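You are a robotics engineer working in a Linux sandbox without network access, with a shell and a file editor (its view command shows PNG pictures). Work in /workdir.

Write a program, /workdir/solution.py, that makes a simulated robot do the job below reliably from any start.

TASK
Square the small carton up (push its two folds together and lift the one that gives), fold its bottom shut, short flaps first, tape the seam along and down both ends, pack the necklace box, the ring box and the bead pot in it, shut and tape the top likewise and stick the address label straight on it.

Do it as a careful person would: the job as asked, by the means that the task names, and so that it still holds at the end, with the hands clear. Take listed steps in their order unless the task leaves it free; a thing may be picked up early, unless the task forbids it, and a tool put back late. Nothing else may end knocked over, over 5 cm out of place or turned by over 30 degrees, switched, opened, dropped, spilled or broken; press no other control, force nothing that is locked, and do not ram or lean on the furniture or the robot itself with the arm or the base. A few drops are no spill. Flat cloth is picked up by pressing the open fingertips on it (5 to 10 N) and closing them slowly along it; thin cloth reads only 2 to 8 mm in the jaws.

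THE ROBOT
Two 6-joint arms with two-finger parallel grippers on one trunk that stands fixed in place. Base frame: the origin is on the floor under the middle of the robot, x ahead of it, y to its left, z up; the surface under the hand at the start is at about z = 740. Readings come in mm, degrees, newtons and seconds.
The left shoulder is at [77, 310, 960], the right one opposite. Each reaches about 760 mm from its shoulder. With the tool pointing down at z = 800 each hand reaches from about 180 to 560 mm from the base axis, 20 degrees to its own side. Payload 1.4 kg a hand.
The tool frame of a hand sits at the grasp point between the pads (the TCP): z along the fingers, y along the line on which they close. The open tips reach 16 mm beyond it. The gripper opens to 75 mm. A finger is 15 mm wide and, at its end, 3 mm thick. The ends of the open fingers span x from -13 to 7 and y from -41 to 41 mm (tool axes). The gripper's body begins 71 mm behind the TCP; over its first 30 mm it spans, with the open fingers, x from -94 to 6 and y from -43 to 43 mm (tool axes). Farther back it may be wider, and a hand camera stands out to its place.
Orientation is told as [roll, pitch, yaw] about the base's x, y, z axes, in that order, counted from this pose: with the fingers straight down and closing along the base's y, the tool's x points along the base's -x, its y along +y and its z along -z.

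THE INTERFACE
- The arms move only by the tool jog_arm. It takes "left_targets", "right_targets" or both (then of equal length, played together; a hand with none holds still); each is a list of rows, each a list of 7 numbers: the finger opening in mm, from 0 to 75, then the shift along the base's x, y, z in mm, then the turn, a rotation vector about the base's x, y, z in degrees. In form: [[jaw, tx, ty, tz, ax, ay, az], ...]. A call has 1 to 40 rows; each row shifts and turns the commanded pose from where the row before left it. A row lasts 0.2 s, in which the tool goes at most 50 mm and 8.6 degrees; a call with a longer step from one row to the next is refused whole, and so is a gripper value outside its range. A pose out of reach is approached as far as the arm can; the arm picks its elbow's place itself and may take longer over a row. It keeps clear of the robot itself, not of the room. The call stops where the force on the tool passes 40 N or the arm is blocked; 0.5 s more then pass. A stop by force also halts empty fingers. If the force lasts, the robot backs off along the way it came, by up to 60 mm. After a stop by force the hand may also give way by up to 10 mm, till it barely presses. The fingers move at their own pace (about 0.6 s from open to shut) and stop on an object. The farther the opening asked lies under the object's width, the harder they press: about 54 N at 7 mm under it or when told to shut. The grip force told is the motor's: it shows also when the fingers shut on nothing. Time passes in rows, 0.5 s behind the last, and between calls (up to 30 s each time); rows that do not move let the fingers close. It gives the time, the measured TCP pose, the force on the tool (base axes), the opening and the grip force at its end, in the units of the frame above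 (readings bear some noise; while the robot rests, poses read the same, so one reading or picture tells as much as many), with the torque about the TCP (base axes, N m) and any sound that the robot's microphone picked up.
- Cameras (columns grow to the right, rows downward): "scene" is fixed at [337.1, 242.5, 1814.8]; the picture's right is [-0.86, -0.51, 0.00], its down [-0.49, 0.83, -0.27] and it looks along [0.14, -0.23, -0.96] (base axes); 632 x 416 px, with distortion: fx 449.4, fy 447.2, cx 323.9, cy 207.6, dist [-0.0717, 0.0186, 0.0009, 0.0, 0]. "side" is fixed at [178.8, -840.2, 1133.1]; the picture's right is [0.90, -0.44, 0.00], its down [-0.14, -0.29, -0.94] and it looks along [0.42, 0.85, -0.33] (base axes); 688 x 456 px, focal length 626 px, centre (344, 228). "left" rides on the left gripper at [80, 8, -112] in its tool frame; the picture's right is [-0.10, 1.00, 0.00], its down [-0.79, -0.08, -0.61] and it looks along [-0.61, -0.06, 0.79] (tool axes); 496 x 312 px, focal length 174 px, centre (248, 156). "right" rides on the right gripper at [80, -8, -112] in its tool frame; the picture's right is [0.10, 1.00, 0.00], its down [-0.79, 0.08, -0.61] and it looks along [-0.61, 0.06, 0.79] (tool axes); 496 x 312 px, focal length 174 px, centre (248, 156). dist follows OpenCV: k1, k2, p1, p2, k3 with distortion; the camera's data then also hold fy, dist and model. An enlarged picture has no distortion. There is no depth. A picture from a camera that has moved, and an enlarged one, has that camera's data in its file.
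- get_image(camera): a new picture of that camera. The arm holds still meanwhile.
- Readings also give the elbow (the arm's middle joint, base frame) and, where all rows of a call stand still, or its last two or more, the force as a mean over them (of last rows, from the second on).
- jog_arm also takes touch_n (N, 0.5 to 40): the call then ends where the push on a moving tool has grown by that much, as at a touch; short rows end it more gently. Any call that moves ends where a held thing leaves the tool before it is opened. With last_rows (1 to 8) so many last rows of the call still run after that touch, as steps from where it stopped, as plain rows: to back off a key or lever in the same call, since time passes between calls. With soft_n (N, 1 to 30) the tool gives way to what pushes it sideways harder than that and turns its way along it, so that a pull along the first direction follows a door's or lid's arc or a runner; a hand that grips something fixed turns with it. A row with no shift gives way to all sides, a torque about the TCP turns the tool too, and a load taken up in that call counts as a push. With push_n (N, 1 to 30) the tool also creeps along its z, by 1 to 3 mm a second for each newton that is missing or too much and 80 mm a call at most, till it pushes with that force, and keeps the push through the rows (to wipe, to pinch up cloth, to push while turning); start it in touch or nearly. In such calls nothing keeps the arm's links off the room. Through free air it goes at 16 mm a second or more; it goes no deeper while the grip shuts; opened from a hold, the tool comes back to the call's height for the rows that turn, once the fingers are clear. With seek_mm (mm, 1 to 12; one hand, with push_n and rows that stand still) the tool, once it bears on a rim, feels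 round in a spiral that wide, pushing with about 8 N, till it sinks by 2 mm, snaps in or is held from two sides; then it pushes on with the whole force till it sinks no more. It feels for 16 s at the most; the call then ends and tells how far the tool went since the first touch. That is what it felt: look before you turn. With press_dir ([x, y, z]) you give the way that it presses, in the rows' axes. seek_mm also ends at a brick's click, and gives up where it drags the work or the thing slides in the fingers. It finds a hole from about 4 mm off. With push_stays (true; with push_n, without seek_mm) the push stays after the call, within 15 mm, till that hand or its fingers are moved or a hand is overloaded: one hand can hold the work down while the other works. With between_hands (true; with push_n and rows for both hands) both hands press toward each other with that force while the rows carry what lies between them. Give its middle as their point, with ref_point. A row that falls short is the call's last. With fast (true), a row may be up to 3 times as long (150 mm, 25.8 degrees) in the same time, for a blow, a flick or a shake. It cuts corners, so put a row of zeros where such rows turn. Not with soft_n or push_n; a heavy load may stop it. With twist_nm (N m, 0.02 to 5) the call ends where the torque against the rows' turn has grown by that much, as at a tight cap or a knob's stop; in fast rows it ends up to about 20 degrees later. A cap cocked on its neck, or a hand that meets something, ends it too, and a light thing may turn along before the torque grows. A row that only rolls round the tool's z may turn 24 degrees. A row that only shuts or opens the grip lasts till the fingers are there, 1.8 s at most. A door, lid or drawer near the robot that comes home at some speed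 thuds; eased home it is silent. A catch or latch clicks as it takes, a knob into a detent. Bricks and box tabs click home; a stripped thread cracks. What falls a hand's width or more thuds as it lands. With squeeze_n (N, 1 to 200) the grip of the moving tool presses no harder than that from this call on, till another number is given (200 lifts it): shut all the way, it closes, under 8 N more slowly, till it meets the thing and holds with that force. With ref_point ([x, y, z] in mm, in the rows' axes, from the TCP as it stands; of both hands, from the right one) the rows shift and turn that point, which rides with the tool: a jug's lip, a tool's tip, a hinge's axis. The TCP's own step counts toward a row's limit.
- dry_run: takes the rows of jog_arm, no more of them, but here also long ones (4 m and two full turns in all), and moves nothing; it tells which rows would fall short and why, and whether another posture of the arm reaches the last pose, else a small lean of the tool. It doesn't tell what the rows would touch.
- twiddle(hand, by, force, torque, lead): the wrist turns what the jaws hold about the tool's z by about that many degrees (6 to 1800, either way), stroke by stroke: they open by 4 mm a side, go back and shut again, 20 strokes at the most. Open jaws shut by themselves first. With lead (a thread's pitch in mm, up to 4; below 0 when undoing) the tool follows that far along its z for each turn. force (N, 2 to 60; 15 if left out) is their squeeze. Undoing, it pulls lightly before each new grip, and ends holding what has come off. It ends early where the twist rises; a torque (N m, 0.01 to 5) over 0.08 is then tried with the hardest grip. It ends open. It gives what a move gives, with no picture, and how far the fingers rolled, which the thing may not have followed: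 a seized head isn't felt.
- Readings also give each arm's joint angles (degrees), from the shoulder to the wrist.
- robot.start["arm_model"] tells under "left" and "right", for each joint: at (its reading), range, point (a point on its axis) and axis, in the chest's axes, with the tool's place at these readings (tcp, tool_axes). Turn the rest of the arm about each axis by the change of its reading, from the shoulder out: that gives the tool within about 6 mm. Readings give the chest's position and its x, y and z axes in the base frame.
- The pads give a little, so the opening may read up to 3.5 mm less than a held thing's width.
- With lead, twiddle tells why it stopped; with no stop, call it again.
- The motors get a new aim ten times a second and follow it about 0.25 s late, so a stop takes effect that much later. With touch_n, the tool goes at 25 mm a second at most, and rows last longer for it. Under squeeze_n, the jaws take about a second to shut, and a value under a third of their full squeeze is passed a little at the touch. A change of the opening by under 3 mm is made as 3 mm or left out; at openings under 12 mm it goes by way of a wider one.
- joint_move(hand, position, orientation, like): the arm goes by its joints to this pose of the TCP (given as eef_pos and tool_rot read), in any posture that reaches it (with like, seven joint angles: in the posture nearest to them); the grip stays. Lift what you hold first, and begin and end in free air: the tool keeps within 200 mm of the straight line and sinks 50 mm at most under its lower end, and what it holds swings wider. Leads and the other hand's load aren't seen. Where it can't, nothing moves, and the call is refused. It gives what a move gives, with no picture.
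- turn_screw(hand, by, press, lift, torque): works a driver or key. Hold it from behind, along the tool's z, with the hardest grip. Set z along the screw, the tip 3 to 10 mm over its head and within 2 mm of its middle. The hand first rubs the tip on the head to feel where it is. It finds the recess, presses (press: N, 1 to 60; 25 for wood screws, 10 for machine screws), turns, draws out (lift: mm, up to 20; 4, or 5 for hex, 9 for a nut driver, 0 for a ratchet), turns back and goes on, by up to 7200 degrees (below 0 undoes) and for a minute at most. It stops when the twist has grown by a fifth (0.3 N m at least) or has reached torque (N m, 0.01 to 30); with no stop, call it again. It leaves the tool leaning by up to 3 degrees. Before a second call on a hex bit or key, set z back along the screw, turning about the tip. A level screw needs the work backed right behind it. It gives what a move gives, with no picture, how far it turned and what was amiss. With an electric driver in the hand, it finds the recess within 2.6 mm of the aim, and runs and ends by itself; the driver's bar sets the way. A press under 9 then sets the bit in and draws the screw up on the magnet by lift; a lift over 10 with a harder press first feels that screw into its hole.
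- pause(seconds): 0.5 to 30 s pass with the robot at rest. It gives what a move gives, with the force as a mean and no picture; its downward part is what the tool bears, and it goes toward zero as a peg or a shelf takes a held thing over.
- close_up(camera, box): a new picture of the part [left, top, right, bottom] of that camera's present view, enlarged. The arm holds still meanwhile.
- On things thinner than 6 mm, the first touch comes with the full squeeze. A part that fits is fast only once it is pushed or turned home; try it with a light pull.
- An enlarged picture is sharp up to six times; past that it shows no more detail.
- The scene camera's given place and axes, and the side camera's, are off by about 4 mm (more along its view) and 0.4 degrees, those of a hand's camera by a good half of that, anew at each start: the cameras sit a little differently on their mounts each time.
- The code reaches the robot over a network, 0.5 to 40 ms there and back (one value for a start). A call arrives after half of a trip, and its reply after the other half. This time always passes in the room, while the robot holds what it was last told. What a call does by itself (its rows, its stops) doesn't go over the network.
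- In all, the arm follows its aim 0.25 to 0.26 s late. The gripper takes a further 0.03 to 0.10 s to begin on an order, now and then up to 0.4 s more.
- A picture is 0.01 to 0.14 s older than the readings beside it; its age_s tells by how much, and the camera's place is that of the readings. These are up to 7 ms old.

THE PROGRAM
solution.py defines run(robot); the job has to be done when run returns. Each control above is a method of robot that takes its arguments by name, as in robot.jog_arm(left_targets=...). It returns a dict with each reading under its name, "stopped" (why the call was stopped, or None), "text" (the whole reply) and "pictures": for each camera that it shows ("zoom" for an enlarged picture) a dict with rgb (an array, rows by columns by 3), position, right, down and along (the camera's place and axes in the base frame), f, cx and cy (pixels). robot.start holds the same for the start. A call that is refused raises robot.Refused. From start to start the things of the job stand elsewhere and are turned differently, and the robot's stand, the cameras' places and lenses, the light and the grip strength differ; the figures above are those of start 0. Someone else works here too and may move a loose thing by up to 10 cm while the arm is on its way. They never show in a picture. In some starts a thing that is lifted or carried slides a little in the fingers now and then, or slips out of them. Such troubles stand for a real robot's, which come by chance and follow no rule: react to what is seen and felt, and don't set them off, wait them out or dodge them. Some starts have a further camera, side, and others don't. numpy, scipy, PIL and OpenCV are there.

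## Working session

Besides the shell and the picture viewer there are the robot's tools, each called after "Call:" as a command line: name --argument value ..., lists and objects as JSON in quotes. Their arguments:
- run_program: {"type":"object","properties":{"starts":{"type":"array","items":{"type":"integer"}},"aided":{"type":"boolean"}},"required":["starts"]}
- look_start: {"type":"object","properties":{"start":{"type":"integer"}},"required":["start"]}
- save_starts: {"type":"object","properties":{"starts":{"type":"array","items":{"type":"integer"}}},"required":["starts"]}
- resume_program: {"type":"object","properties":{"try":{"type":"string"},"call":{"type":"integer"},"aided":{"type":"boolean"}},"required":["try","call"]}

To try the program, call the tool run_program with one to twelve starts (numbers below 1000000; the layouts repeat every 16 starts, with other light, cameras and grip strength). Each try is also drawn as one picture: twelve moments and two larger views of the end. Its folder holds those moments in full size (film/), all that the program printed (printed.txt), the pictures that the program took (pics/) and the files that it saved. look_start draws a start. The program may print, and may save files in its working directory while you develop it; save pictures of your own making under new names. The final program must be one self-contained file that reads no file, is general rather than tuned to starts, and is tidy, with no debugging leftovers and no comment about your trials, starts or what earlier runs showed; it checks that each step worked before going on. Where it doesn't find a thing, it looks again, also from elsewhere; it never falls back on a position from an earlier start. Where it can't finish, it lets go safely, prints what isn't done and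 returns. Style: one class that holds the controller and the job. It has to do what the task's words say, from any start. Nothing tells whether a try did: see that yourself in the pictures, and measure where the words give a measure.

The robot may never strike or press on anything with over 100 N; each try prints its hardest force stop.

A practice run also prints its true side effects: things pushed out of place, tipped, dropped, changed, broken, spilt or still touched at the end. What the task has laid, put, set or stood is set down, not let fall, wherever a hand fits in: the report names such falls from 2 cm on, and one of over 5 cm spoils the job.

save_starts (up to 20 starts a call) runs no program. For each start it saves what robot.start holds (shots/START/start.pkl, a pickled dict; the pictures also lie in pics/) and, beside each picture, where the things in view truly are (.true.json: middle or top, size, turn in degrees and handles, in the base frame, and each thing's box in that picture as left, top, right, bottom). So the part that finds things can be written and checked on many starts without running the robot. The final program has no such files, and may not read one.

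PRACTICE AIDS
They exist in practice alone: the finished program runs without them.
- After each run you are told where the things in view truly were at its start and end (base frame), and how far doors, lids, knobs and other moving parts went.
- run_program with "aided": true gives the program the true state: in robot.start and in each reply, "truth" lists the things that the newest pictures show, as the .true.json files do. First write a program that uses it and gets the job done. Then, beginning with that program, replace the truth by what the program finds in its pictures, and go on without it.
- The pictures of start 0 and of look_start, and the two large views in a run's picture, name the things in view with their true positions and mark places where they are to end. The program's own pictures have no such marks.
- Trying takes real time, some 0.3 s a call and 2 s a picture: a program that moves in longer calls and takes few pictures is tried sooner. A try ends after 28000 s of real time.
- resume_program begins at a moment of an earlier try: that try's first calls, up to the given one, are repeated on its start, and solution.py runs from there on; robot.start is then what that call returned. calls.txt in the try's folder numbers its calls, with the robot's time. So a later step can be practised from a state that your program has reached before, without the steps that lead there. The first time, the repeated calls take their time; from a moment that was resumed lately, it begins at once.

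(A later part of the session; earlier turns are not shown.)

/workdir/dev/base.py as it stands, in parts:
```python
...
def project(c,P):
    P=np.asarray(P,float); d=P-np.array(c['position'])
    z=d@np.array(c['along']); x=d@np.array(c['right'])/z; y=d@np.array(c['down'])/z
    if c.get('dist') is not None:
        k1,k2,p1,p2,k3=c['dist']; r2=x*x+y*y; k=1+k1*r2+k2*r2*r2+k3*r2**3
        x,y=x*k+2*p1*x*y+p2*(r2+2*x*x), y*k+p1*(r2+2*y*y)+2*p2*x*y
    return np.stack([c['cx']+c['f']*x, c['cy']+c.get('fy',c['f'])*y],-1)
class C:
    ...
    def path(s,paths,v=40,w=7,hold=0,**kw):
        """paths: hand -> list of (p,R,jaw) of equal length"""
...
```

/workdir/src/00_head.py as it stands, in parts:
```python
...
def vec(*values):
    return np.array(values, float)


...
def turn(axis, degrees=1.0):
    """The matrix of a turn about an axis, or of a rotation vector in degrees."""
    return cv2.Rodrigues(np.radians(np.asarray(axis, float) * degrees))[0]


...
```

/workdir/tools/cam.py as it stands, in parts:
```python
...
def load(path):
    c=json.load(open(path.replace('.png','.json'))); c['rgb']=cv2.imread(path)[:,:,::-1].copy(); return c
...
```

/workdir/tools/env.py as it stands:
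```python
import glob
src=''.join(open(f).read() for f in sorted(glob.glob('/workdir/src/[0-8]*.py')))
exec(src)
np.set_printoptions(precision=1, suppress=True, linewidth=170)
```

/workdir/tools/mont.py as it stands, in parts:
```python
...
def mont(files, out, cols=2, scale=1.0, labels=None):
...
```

Call:
run_program --starts '[0,3,4,8]' --aided true

```text
start 0: the program ran to its end; ended at 25 s after 11 calls; force stops 0; side effects: none; picture: runs/070_start0/film.png
truly, at the start (base frame, mm): small carton middle [552.0, -164.0, 742.0], turned -96.0 degrees; necklace box middle [378.0, 56.0, 753.0], turned 81.0 degrees; small carton inside top [508.0, -159.0, 813.0], turned -96.0 degrees; ring box middle [292.0, 49.0, 758.0], turned 53.0 degrees; bead pot middle [315.0, 266.0, 767.0], turned 86.0 degrees; address label middle [554.0, 98.0, 815.0], turned -69.0 degrees; small carton back bottom flap middle [451.0, -294.0, 751.0], turned to 0.0 degrees (shut 90.0, open 0.0); small carton front bottom flap middle [466.0, -155.0, 742.0], turned to 0.0 degrees (shut 90.0, open 0.0); small carton left bottom flap middle [473.0, -125.0, 748.0], turned to 0.0 degrees (shut 90.0, open 0.0); small carton right bottom flap middle [452.0, -324.0, 744.0], turned to -0.0 degrees (shut 90.0, open 0.0); small carton back wall middle [537.0, -303.0, 751.0], turned to 178.0 degrees (shut 90.0, open 0.0); small carton left wall middle [555.0, -134.0, 748.0], turned to 2.0 degrees (shut 90.0, open 0.0); small carton right wall middle [533.0, -333.0, 744.0], turned to 2.0 degrees (shut 90.0, open 0.0); small carton back top flap middle [623.0, -313.0, 751.0], turned to 0.0 degrees (shut 90.0, open 0.0); small carton front top flap middle [638.0, -174.0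, 742.0], turned to 0.0 degrees (shut 90.0, open 0.0); small carton left top flap middle [637.0, -143.0, 748.0], turned to 0.0 degrees (shut 90.0, open 0.0)
truly, at the end (base frame, mm): small carton middle [552.0, -164.0, 742.0], turned -96.0 degrees; necklace box middle [378.0, 56.0, 753.0], turned 81.0 degrees; small carton inside top [508.0, -159.0, 813.0], turned -96.0 degrees; ring box middle [292.0, 49.0, 758.0], turned 53.0 degrees; bead pot middle [315.0, 266.0, 767.0], turned 86.0 degrees; address label middle [554.0, 98.0, 815.0], turned -69.0 degrees; small carton left bottom flap middle [473.0, -125.0, 748.0], turned to 0.0 degrees (shut 90.0, open 0.0); small carton front bottom flap middle [466.0, -155.0, 742.0], turned to 0.0 degrees (shut 90.0, open 0.0); small carton left wall middle [555.0, -134.0, 748.0], turned to 2.0 degrees (shut 90.0, open 0.0); small carton left top flap middle [637.0, -143.0, 748.0], turned to 0.0 degrees (shut 90.0, open 0.0); small carton back bottom flap middle [451.0, -294.0, 751.0], turned to 0.0 degrees (shut 90.0, open 0.0); small carton front top flap middle [638.0, -174.0, 742.0], turned to 0.0 degrees (shut 90.0, open 0.0); small carton back wall middle [537.0, -303.0, 751.0], turned to 178.0 degrees (shut 90.0, open 0.0); small carton right bottom flap middle [452.0, -324.0, 744.0], turned to -0.0 degrees (shut 90.0, open 0.0); label feeder middle [589.0, 111.0, 777.0], turned -69.0 degrees; small carton right wall middle [533.0, -333.0, 744.0], turned to 2.0 degrees (shut 90.0, open 0.0)
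truly, parts that move: small carton back bottom flap turns from 90 (shut) to 0 (open) degrees: 0 at the start, 0 to 0 on the way, 0 at the end; small carton front bottom flap turns from 90 (shut) to 0 (open) degrees: 0 at the start, 0 to 0 on the way, 0 at the end; small carton left bottom flap turns from 90 (shut) to 0 (open) degrees: 0 at the start, 0 to 0 on the way, 0 at the end; small carton right bottom flap turns from 90 (shut) to 0 (open) degrees: -0 at the start, -0 to -0 on the way, -0 at the end; small carton back wall turns from 90 (shut) to 0 (open) degrees: 178 at the start, 178 to 178 on the way, 178 at the end; small carton left wall turns from 90 (shut) to 0 (open) degrees: 2 at the start, 2 to 2 on the way, 2 at the end; small carton right wall turns from 90 (shut) to 0 (open) degrees: 2 at the start, 2 to 2 on the way, 2 at the end; small carton back top flap turns from 90 (shut) to 0 (open) degrees: 0 at the start, 0 to 0 on the way, 0 at the end

start 3: the program ran to its end; ended at 26 s after 11 calls; force stops 0; side effects: none; picture: runs/070_start3/film.png
truly, at the start (base frame, mm): small carton middle [449.0, -176.0, 742.0], turned 13.0 degrees; necklace box middle [453.0, 86.0, 753.0], turned -86.0 degrees; small carton inside top [459.0, -220.0, 813.0], turned 13.0 degrees; ring box middle [375.0, 43.0, 758.0], turned -52.0 degrees; bead pot middle [376.0, 126.0, 767.0], turned 144.0 degrees; address label middle [629.0, 96.0, 815.0], turned -112.0 degrees; small carton left wall middle [420.0, -183.0, 748.0], turned to 2.0 degrees (shut 90.0, open 0.0); small carton left top flap middle [401.0, -103.0, 748.0], turned to 0.0 degrees (shut 90.0, open 0.0); small carton front top flap middle [429.0, -92.0, 742.0],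 turned to 0.0 degrees (shut 90.0, open 0.0); small carton left bottom flap middle [438.0, -263.0, 748.0], turned to 0.0 degrees (shut 90.0, open 0.0); small carton front bottom flap middle [468.0, -260.0, 742.0], turned to 0.0 degrees (shut 90.0, open 0.0); small carton back wall middle [585.0, -145.0, 751.0], turned to 178.0 degrees (shut 90.0, open 0.0); small carton back top flap middle [566.0, -61.0, 751.0], turned to 0.0 degrees (shut 90.0, open 0.0); small carton back bottom flap middle [605.0, -229.0, 751.0], turned to 0.0 degrees (shut 90.0, open 0.0); small carton right top flap middle [596.0, -58.0, 744.0], turned to -0.0 degrees (shut 90.0, open 0.0)
truly, at the end (base frame, mm): small carton middle [449.0, -176.0, 742.0], turned 13.0 degrees; necklace box middle [453.0, 86.0, 753.0], turned -86.0 degrees; small carton inside top [459.0, -220.0, 813.0], turned 13.0 degrees; ring box middle [375.0, 43.0, 758.0], turned -52.0 degrees; bead pot middle [376.0, 126.0, 767.0], turned 144.0 degrees; address label middle [629.0, 96.0, 815.0], turned -112.0 degrees; small carton front top flap middle [429.0, -92.0, 742.0], turned to 0.0 degrees (shut 90.0, open 0.0); small carton left top flap middle [401.0, -103.0, 748.0], turned to 0.0 degrees (shut 90.0, open 0.0); small carton left wall middle [420.0, -183.0, 748.0], turned to 2.0 degrees (shut 90.0, open 0.0); small carton back top flap middle [566.0, -61.0, 751.0], turned to 0.0 degrees (shut 90.0, open 0.0); small carton back wall middle [585.0, -145.0, 751.0], turned to 178.0 degrees (shut 90.0, open 0.0); small carton right top flap middle [596.0, -58.0, 744.0], turned to -0.0 degrees (shut 90.0, open 0.0); small carton left bottom flap middle [438.0, -263.0, 748.0], turned to 0.0 degrees (shut 90.0, open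 0.0); small carton front bottom flap middle [468.0, -260.0, 742.0], turned to 0.0 degrees (shut 90.0, open 0.0); small carton back bottom flap middle [605.0, -229.0, 751.0], turned to 0.0 degrees (shut 90.0, open 0.0); small carton right bottom flap middle [633.0, -218.0, 744.0], turned to -0.0 degrees (shut 90.0, open 0.0)
truly, parts that move: small carton left wall turns from 90 (shut) to 0 (open) degrees: 2 at the start, 2 to 2 on the way, 2 at the end; small carton left top flap turns from 90 (shut) to 0 (open) degrees: 0 at the start, 0 to 0 on the way, 0 at the end; small carton front top flap turns from 90 (shut) to 0 (open) degrees: 0 at the start, 0 to 0 on the way, 0 at the end; small carton left bottom flap turns from 90 (shut) to 0 (open) degrees: 0 at the start, 0 to 0 on the way, 0 at the end; small carton front bottom flap turns from 90 (shut) to 0 (open) degrees: 0 at the start, 0 to 0 on the way, 0 at the end; small carton back wall turns from 90 (shut) to 0 (open) degrees: 178 at the start, 178 to 178 on the way, 178 at the end; small carton back top flap turns from 90 (shut) to 0 (open) degrees: 0 at the start, 0 to 0 on the way, 0 at the end; small carton back bottom flap turns from 90 (shut) to 0 (open) degrees: 0 at the start, 0 to 0 on the way, 0 at the end

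start 4: the program ran to its end; ended at 25 s after 11 calls; force stops 0; side effects: none; picture: runs/070_start4/film.png
truly, at the start (base frame, mm): small carton middle [475.0, -249.0, 742.0], turned 0.0 degrees; necklace box middle [431.0, 43.0, 753.0], turned 179.0 degrees; small carton inside top [475.0, -293.0, 813.0], turned 0.0 degrees; ring box middle [463.0, -61.0, 758.0], turned 178.0 degrees; bead pot middle [521.0, 140.0, 767.0], turned 166.0 degrees; address label middle [617.0, 81.0, 815.0], turned -78.0 degrees; small carton left bottom flap middle [444.0, -331.0, 748.0], turned to 0.0 degrees (shut 90.0, open 0.0); small carton left wall middle [445.0, -249.0, 748.0], turned to 2.0 degrees (shut 90.0, open 0.0); small carton front bottom flap middle [475.0, -335.0, 742.0], turned to 0.0 degrees (shut 90.0, open 0.0); small carton left top flap middle [445.0, -166.0, 748.0], turned to 0.0 degrees (shut 90.0, open 0.0); small carton front top flap middle [475.0, -162.0, 742.0], turned to 0.0 degrees (shut 90.0, open 0.0); red tape gun middle [499.0, -513.0, 769.0], turned 5.0 degrees; small carton back bottom flap middle [614.0, -335.0, 751.0], turned to 0.0 degrees (shut 90.0, open 0.0); small carton back wall middle [615.0, -249.0, 751.0], turned to 178.0 degrees (shut 90.0, open 0.0); small carton back top flap middle [615.0, -163.0, 751.0], turned to 0.0 degrees (shut 90.0, open 0.0); small carton right bottom flap middle [645.0, -331.0, 744.0], turned to -0.0 degrees (shut 90.0, open 0.0)
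truly, at the end (base frame, mm): small carton middle [475.0, -249.0, 742.0], turned 0.0 degrees; necklace box middle [431.0, 43.0, 753.0], turned 179.0 degrees; small carton inside top [475.0, -293.0, 813.0], turned 0.0 degrees; ring box middle [463.0, -61.0, 758.0], turned 178.0 degrees; bead pot middle [521.0, 140.0, 767.0], turned 166.0 degrees; address label middle [617.0, 81.0, 815.0], turned -78.0 degrees; small carton left top flap middle [445.0, -166.0, 748.0], turned to 0.0 degrees (shut 90.0, open 0.0); small carton front top flap middle [475.0, -162.0, 742.0], turned to 0.0 degrees (shut 90.0, open 0.0); small carton left wall middle [445.0, -249.0, 748.0], turned to 2.0 degrees (shut 90.0, open 0.0); small carton back top flap middle [615.0, -163.0, 751.0], turned to 0.0 degrees (shut 90.0, open 0.0); small carton right top flap middle [645.0, -166.0, 744.0], turned to -0.0 degrees (shut 90.0, open 0.0); small carton back wall middle [615.0, -249.0, 751.0], turned to 178.0 degrees (shut 90.0, open 0.0); small carton left bottom flap middle [444.0, -331.0, 748.0], turned to 0.0 degrees (shut 90.0, open 0.0); small carton front bottom flap middle [475.0, -335.0, 742.0], turned to 0.0 degrees (shut 90.0, open 0.0); label feeder middle [654.0, 89.0, 777.0], turned -78.0 degrees; small carton back bottom flap middle [614.0, -335.0, 751.0], turned to 0.0 degrees (shut 90.0, open 0.0)
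truly, parts that move: small carton left bottom flap turns from 90 (shut) to 0 (open) degrees: 0 at the start, 0 to 0 on the way, 0 at the end; small carton left wall turns from 90 (shut) to 0 (open) degrees: 2 at the start, 2 to 2 on the way, 2 at the end; small carton front bottom flap turns from 90 (shut) to 0 (open) degrees: 0 at the start, 0 to 0 on the way, 0 at the end; small carton left top flap turns from 90 (shut) to 0 (open) degrees: 0 at the start, 0 to 0 on the way, 0 at the end; small carton front top flap turns from 90 (shut) to 0 (open) degrees: 0 at the start, 0 to 0 on the way, 0 at the end; small carton back bottom flap turns from 90 (shut) to 0 (open) degrees: 0 at the start, 0 to 0 on the way, 0 at the end; small carton back wall turns from 90 (shut) to 0 (open) degrees: 178 at the start, 178 to 178 on the way, 178 at the end; small carton back top flap turns from 90 (shut) to 0 (open) degrees: 0 at the start, 0 to 0 on the way, 0 at the end

start 8: the program ran to its end; ended at 26 s after 11 calls; force stops 0; side effects: none; picture: runs/070_start8/film.png
truly, at the start (base frame, mm): necklace box middle [443.0, 192.0, 753.0], turned -17.0 degrees; small carton inside top [430.0, -180.0, 813.0], turned -90.0 degrees; ring box middle [603.0, -40.0, 758.0], turned 40.0 degrees; bead pot middle [419.0, 3.0, 767.0], turned -1.0 degrees; address label middle [588.0, 80.0, 815.0], turned -90.0 degrees; small carton left bottom flap middle [393.0, -150.0, 748.0], turned to 0.0 degrees (shut 90.0, open 0.0); small carton front bottom flap middle [389.0, -180.0, 742.0], turned to 0.0 degrees (shut 90.0, open 0.0); small carton back bottom flap middle [389.0, -320.0, 751.0], turned to 0.0 degrees (shut 90.0, open 0.0); small carton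 left wall middle [475.0, -150.0, 748.0], turned to 2.0 degrees (shut 90.0, open 0.0); small carton right bottom flap middle [392.0, -350.0, 744.0], turned to -0.0 degrees (shut 90.0, open 0.0); small carton back wall middle [475.0, -320.0, 751.0], turned to 178.0 degrees (shut 90.0, open 0.0); small carton right wall middle [475.0, -350.0, 744.0], turned to 2.0 degrees (shut 90.0, open 0.0); small carton left top flap middle [557.0, -150.0, 748.0], turned to 0.0 degrees (shut 90.0, open 0.0); small carton front top flap middle [561.0, -180.0, 742.0], turned to 0.0 degrees (shut 90.0, open 0.0); small carton back top flap middle [561.0, -320.0, 751.0], turned to 0.0 degrees (shut 90.0, open 0.0); small carton right top flap middle [557.0, -350.0, 744.0], turned to -0.0 degrees (shut 90.0, open 0.0)
truly, at the end (base frame, mm): small carton middle [475.0, -180.0, 742.0], turned -90.0 degrees; necklace box middle [443.0, 192.0, 753.0], turned -17.0 degrees; small carton inside top [430.0, -180.0, 813.0], turned -90.0 degrees; ring box middle [603.0, -40.0, 758.0], turned 40.0 degrees; bead pot middle [419.0, 3.0, 767.0], turned -1.0 degrees; address label middle [588.0, 80.0, 815.0], turned -90.0 degrees; small carton left wall middle [475.0, -150.0, 748.0], turned to 2.0 degrees (shut 90.0, open 0.0); small carton left bottom flap middle [393.0, -150.0, 748.0], turned to 0.0 degrees (shut 90.0, open 0.0); small carton left top flap middle [557.0, -150.0, 748.0], turned to 0.0 degrees (shut 90.0, open 0.0); small carton front bottom flap middle [389.0, -180.0, 742.0], turned to 0.0 degrees (shut 90.0, open 0.0); small carton front top flap middle [561.0, -180.0, 742.0], turned to 0.0 degrees (shut 90.0, open 0.0); small carton back wall middle [475.0, -320.0, 751.0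], turned to 178.0 degrees (shut 90.0, open 0.0); small carton back bottom flap middle [389.0, -320.0, 751.0], turned to 0.0 degrees (shut 90.0, open 0.0); label feeder middle [626.0, 80.0, 777.0], turned -90.0 degrees; small carton back top flap middle [561.0, -320.0, 751.0], turned to 0.0 degrees (shut 90.0, open 0.0); small carton right wall middle [475.0, -350.0, 744.0], turned to 2.0 degrees (shut 90.0, open 0.0)
truly, parts that move: small carton left bottom flap turns from 90 (shut) to 0 (open) degrees: 0 at the start, 0 to 0 on the way, 0 at the end; small carton front bottom flap turns from 90 (shut) to 0 (open) degrees: 0 at the start, 0 to 0 on the way, 0 at the end; small carton back bottom flap turns from 90 (shut) to 0 (open) degrees: 0 at the start, 0 to 0 on the way, 0 at the end; small carton left wall turns from 90 (shut) to 0 (open) degrees: 2 at the start, 2 to 2 on the way, 2 at the end; small carton right bottom flap turns from 90 (shut) to 0 (open) degrees: -0 at the start, -0 to -0 on the way, -0 at the end; small carton back wall turns from 90 (shut) to 0 (open) degrees: 178 at the start, 178 to 178 on the way, 178 at the end; small carton right wall turns from 90 (shut) to 0 (open) degrees: 2 at the start, 2 to 2 on the way, 2 at the end; small carton left top flap turns from 90 (shut) to 0 (open) degrees: 0 at the start, 0 to 0 on the way, 0 at the end
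```

```bash
cd /workdir; cat > /tmp/hc.py <<'EOF'
exec(open('tools/env.py').read())
import pickle,sys; sys.path.insert(0,'tools'); from mont import mont; from cam import project
ims=[]
for d in sorted(glob.glob('runs/*/hc.pkl')):
    t,out,sc=pickle.load(open(d,'rb')); Q=turn(Z,t['yaw']); C=np.array([vec(*t['centre'])+Q@vec(30*i,45*j,0) for i,j in ((1,1),(1,-1),(-1,-1),(-1,1))])
    for c in out:
        im=cv2.resize(c['rgb'][...,::-1],None,fx=3,fy=3); uv=project(c,C)*3; cv2.polylines(im,[uv.astype(int)],True,(0,0,255),1); m=np.clip(uv.mean(0).astype(int),[200,150],[1288,786]); ims.append(im[m[1]-150:m[1]+150,m[0]-200:m[0]+200].copy())
mont(ims,'view/a.png',4,1,[str(i) for i in range(len(ims))])
EOF
python3 /tmp/hc.py
```

```text
(no output)
```

View /workdir/view/a.png

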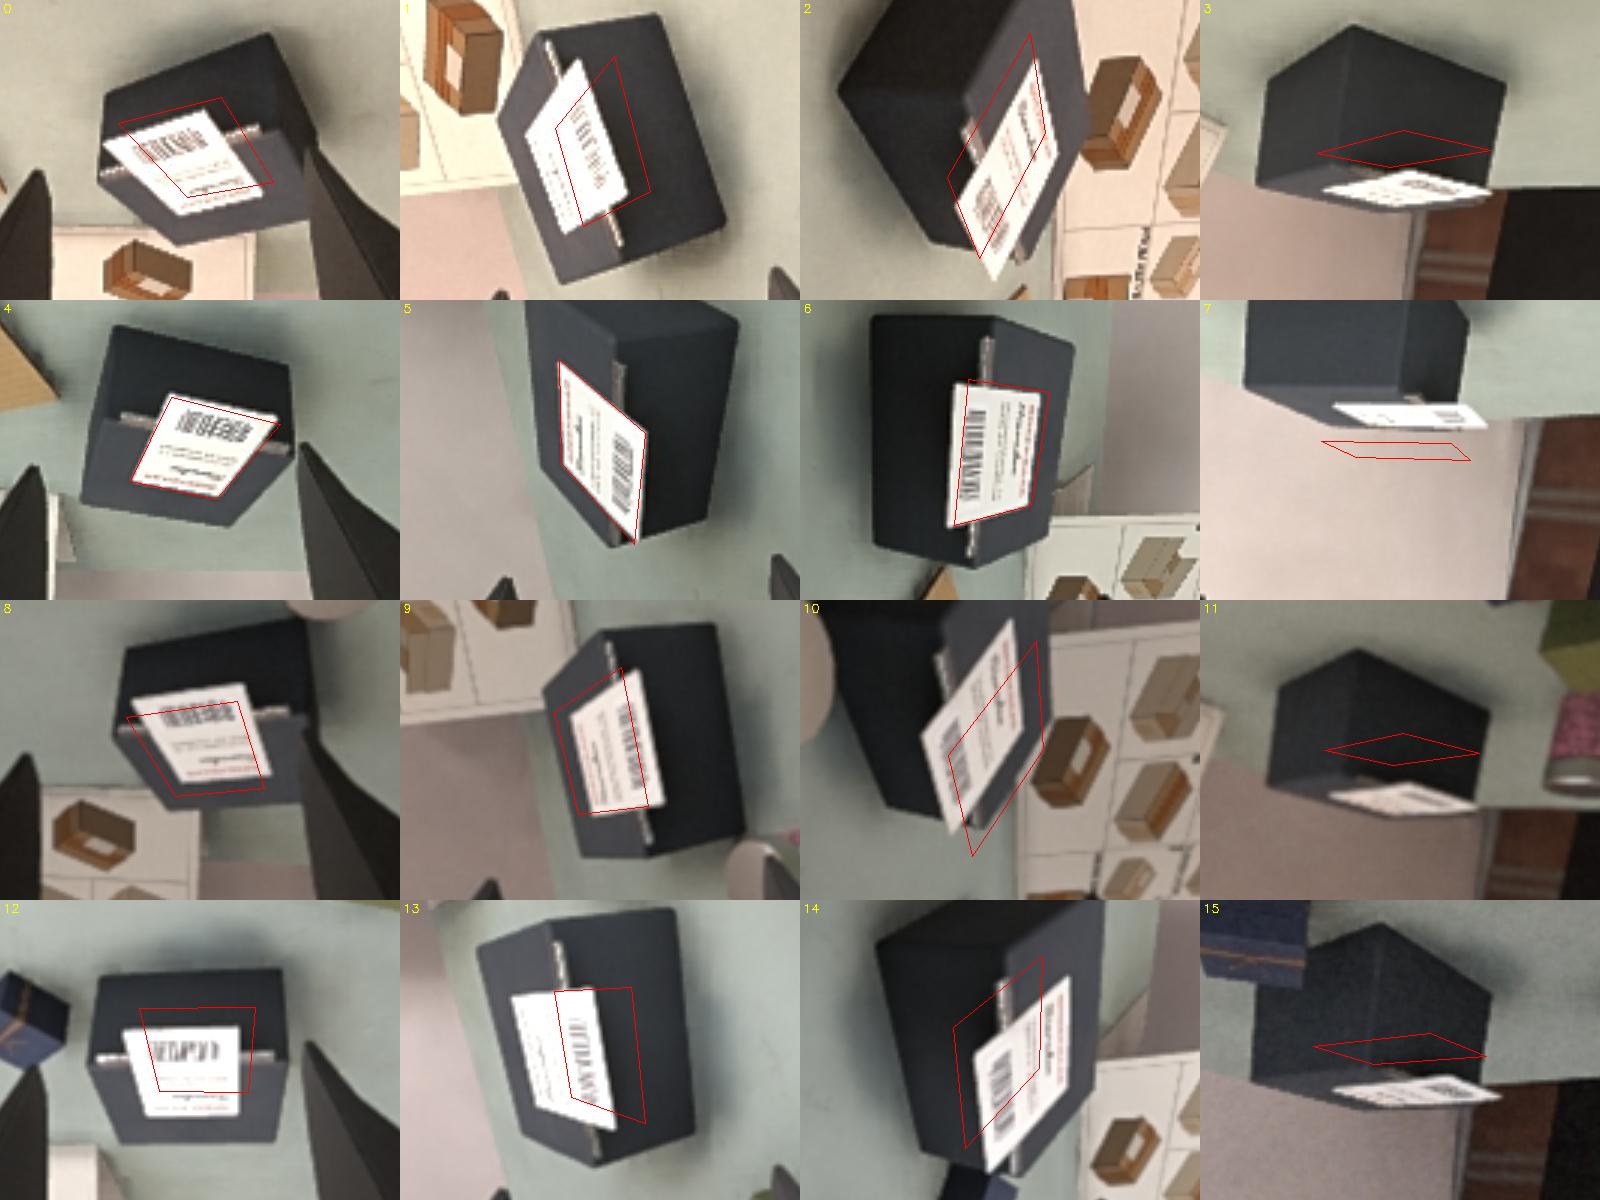

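```bash
cd /workdir; ls; ls src dev tools; cat src/00_head.py src/10_motion.py
```

```text
__pycache__
ck
dev
last.sh
log.txt
mk.sh
pics
pics.sh
res.sh
runs
shots
solution.py
src
start0
tools
view
dev:
base.py
e1.py
e10.py
e11.py
e12.py
e13.py
e14.py
e15.py
e16.py
e17.py
e18.py
e19.py
e2.py
e20.py
e21.py
e22.py
e23.py
e24.py
e25.py
e26.py
e27.py
e28.py
e29.py
e3.py
e30.py
e4.py
e5.py
e6.py
e7.py
e8.py
e9.py
gun.py
t0.py
t1.py
t2.py
t3.py

src:
00_head.py
10_motion.py
90_dev.py

tools:
cam.py
env.py
flipik.py
guard.py
handview.py
ik2.py
ik3.py
ik4.py
ik5.py
ik6.py
ikstudy.py
mont.py
summ.py
tapeik.py
tapeik2.py
tapeik3.py
tapeik4.py
topview.py
import re
from collections import namedtuple

import cv2
import numpy as np
from scipy.spatial.transform import Rotation

# Units are mm, degrees and newtons, in the robot's base frame.
X, Y, Z = np.eye(3)
NONE = np.zeros(3)
DOWN = np.diag([-1.0, 1.0, -1.0])           # tool axes with the fingers straight down
TIP = np.array([0.0, 0.0, 16.0])            # the fingertips in the tool's frame
SIDE = {"left": 1, "right": -1}

# The arms: link lengths, joint ranges and joint stiffness (N m / rad).
UPPER, FORE, LINK = 264.0, np.hypot(245, 60), 74.0
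BEND = np.degrees(np.arctan2(60, 245))
HAND = np.array([44.0, 0.0, 166.3])
RANGE = np.array([[-148, 173], [-88, 118], [2, 175], [-88, 88], [2, 178], [-118, 118]], float)
STIFF = np.array([80.0, 80.0, 80.0, 10.0, 10.0, 10.0])

# Where a hand is wanted: TCP, tool axes, opening, and the force and the torque about the TCP that it exerts.
Way = namedtuple("Way", "p R jaw force torque")


class Trouble(Exception):
    """A step has failed."""


def vec(*values):
    return np.array(values, float)


def unit(v):
    return v / np.linalg.norm(v)


def sin(degrees):
    return np.sin(np.radians(degrees))


def cos(degrees):
    return np.cos(np.radians(degrees))


def heading(v):
    return np.degrees(np.arctan2(v[1], v[0]))


def turn(axis, degrees=1.0):
    """The matrix of a turn about an axis, or of a rotation vector in degrees."""
    return cv2.Rodrigues(np.radians(np.asarray(axis, float) * degrees))[0]


def turn_vector(R):
    return np.degrees(Rotation.from_matrix(R).as_rotvec())


def axes(z, x):
    """Tool axes with the fingers along z and the camera's side towards x."""
    z = unit(z)
    x = unit(x - z * (x @ z))
    return np.column_stack([x, np.cross(z, x), z])


def joints_for(hand, p, R):
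    """The joint angles for a tool pose, and how far inside the arm's reach it is (below 0: outside)."""
    side = SIDE[hand]
    wrist = p - R @ HAND - vec(60, 300 * side, 960)
    swing = heading(wrist)
    local = turn(Z, -swing) @ R
    pitch = np.degrees(np.arctan2(-local[2, 2], local[0, 2]))
    yaw = np.degrees(np.arcsin(np.clip(local[1, 2], -1, 1)))
    rest = (turn(Y, pitch) @ turn(Z, yaw)).T @ local
    roll = np.degrees(np.arctan2(rest[2, 1], rest[1, 1]))
    out, up = np.hypot(*wrist[:2]) - 20 - LINK * cos(pitch), wrist[2] + LINK * sin(pitch)
    span = np.hypot(out, up)
    elbow = np.degrees(np.arccos(np.clip((span ** 2 - UPPER ** 2 - FORE ** 2) / (2 * UPPER * FORE), -1, 1)))
    shoulder = np.degrees(np.arctan2(out, up) - np.arctan2(FORE * sin(elbow), UPPER + FORE * cos(elbow)))
    q = vec(-side * swing, shoulder, elbow + BEND, pitch - (shoulder + elbow + BEND - 90), 90 + side * yaw, -side * roll)
    return q, min((q - RANGE[:, 0]).min(), (RANGE[:, 1] - q).min(), (UPPER + FORE - span) / 2)


def chain(hand, q):
    """Points on the six joints' axes, those axes, the TCP and the tool axes at some joint angles."""
    side = SIDE[hand]
    base, R1 = vec(60, 300 * side, 960), turn(Z, -side * q[0])
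    shoulder = base + R1 @ vec(20, 0, 0)
    elbow = shoulder + R1 @ turn(Y, q[1]) @ vec(0, 0, UPPER)
    R3 = R1 @ turn(Y, q[1] + q[2] - 90)
    fourth = elbow + R3 @ vec(245, 0, 60)
    R4 = R3 @ turn(Y, q[3])
    wrist = fourth + R4 @ vec(LINK, 0, 0)
    R = R4 @ turn(Z, side * (q[4] - 90)) @ turn(X, -side * q[5]) @ turn(Y, 90)
    points = np.array([base, shoulder, elbow, fourth, wrist, wrist])
    hinges = np.array([-side * Z, R1[:, 1], R1[:, 1], R1[:, 1], side * R4[:, 2], -side * R[:, 2]])
    return points, hinges, wrist + R @ HAND, R


def command_for(hand, way):
    """The pose to ask of the soft arm so that it comes to lie, and to push, as the way says."""
    q, _ = joints_for(hand, way.p, way.R)
    points, hinges, p, _ = chain(hand, q)
    torques = np.cross(hinges, p - points) @ way.force / 1000 + hinges @ way.torque
    q = np.clip(q + np.degrees(torques / STIFF), RANGE[:, 0] + 1.5, RANGE[:, 1] - 1.5)
    q[2] = max(q[2], BEND + 6)
    return chain(hand, q)[2:]


def touch(point, R, jaw=0.0, push=NONE, at=TIP):
    """The way that brings the tool's point `at` to a point and pushes there."""
    lever = R @ at
    return Way(point - lever, R, jaw, np.asarray(push, float), np.cross(lever, push) / 1000)


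def between(a, b, share):
    R = turn(turn_vector(b.R @ a.R.T), share) @ a.R
    return Way(a.p + (b.p - a.p) * share, R, b.jaw, a.force + (b.force - a.force) * share,
               a.torque + (b.torque - a.torque) * share)


class Packer:
    def __init__(self, robot):
        self.robot = robot
        self.read = dict(robot.start)
        self.asked, self.way = {}, {}
        for hand in SIDE:
            self.take_over(hand, min(75.0, self.read[hand + "_width"]))

    # ---------------------------------------------------------------- moving

    def call(self, name, **arguments):
        reply = getattr(self.robot, name)(**arguments)
        self.read.update(reply)
        return reply

    def pose(self, hand):
        turned = Rotation.from_euler("xyz", self.read[hand + "_tool_rot"], degrees=True).as_matrix()
        return np.array(self.read[hand + "_eef_pos"], float), turned @ DOWN

    def tip(self, hand):
        p, R = self.pose(hand)
        return p + R @ TIP

    def take_over(self, hand, jaw):
        """Go on from where the hand is, as the robot does after a stop."""
        self.asked[hand] = self.pose(hand)
        self.way[hand] = Way(*self.pose(hand), jaw, NONE, NONE)

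    def move(self, left=None, right=None, speed=200.0, spin=40.0, rest=0, **options):
        """Take the hands through their ways together, on straight lines. False if they were stopped."""
        plans = {hand: [ways] if isinstance(ways, Way) else list(ways)
                 for hand, ways in (("left", left), ("right", right)) if ways is not None}
        stations = {hand: [(self.way[hand], self.asked[hand])] for hand in plans}
        for k in range(max(map(len, plans.values()))):
            legs = {hand: (stations[hand][-1][0], plans[hand][min(k, len(plans[hand]) - 1)]) for hand in plans}
            seconds = max(max(np.linalg.norm(b.p - a.p) / speed, np.linalg.norm(turn_vector(b.R @ a.R.T)) / spin,
                              np.linalg.norm(command_for(hand, b)[0] - command_for(hand, a)[0]) / speed)
                          for hand, (a, b) in legs.items())
            count = max(1, int(np.ceil(seconds / 0.2 - 1e-6)))
            for step in range(1, count + 1):
                self.add_station(stations, {hand: between(*legs[hand], step / count) for hand in plans})
        for _ in range(rest):
            for line in stations.values():
                line.append(line[-1])
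        total = len(stations[next(iter(plans))]) - 1
        return all(self.play({hand: line[first:first + 41] for hand, line in stations.items()}, options)
                   for first in range(0, total, 40))

    @staticmethod
    def add_station(stations, ways):
        """Append one step for each hand, cut into as many rows as the robot's limits ask for."""
        goals = {hand: command_for(hand, way) for hand, way in ways.items()}
        starts = {hand: stations[hand][-1][1] for hand in ways}
        steps = {hand: (goals[hand][0] - starts[hand][0], turn_vector(goals[hand][1] @ starts[hand][1].T)) for hand in ways}
        count = int(max(max(np.linalg.norm(shift) / 49, np.linalg.norm(twist) / 8.5) for shift, twist in steps.values())) + 1
        for hand, (shift, twist) in steps.items():
            p, R = starts[hand]
            stations[hand] += [(ways[hand], (p + shift * k / count, turn(twist, k / count) @ R)) for k in range(1, count + 1)]

    def play(self, stations, options):
        rows = {hand + "_targets": [[float(way.jaw), *map(float, p - p0), *map(float, turn_vector(R @ R0.T))]
                                    for (_, (p0, R0)), (way, (p, R)) in zip(line, line[1:])]
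                for hand, line in stations.items()}
        reply = self.call("jog_arm", **rows, **options)
        short = re.search(r"out of reach[^\n]*?row (\d+)", reply["text"])
        for hand, line in stations.items():
            self.way[hand], self.asked[hand] = line[min(int(short.group(1)), len(line) - 1) if short else -1]
            if reply["stopped"]:
                self.take_over(hand, self.way[hand].jaw)
        return not reply["stopped"] and not short

    def swing(self, hand, goal):
        """The ways to a goal along which every joint turns evenly."""
        start = self.way[hand]
        q0, q1 = joints_for(hand, start.p, start.R)[0], joints_for(hand, goal.p, goal.R)[0]
        count = int(np.abs(q1 - q0).max() / 12) + 1
        ways = []
        for share in np.arange(1, count + 1) / count:
            p, R = chain(hand, q0 + (q1 - q0) * share)[2:]
            ways.append(between(start, goal, share)._replace(p=p, R=R))
        return ways

    def shifted(self, hand, by, **changes):
        return self.way[hand]._replace(p=self.way[hand].p + by, **changes)

    def slack(self, hand):
        """The hand's present way without its push."""
        return self.way[hand]._replace(force=NONE, torque=NONE)
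```

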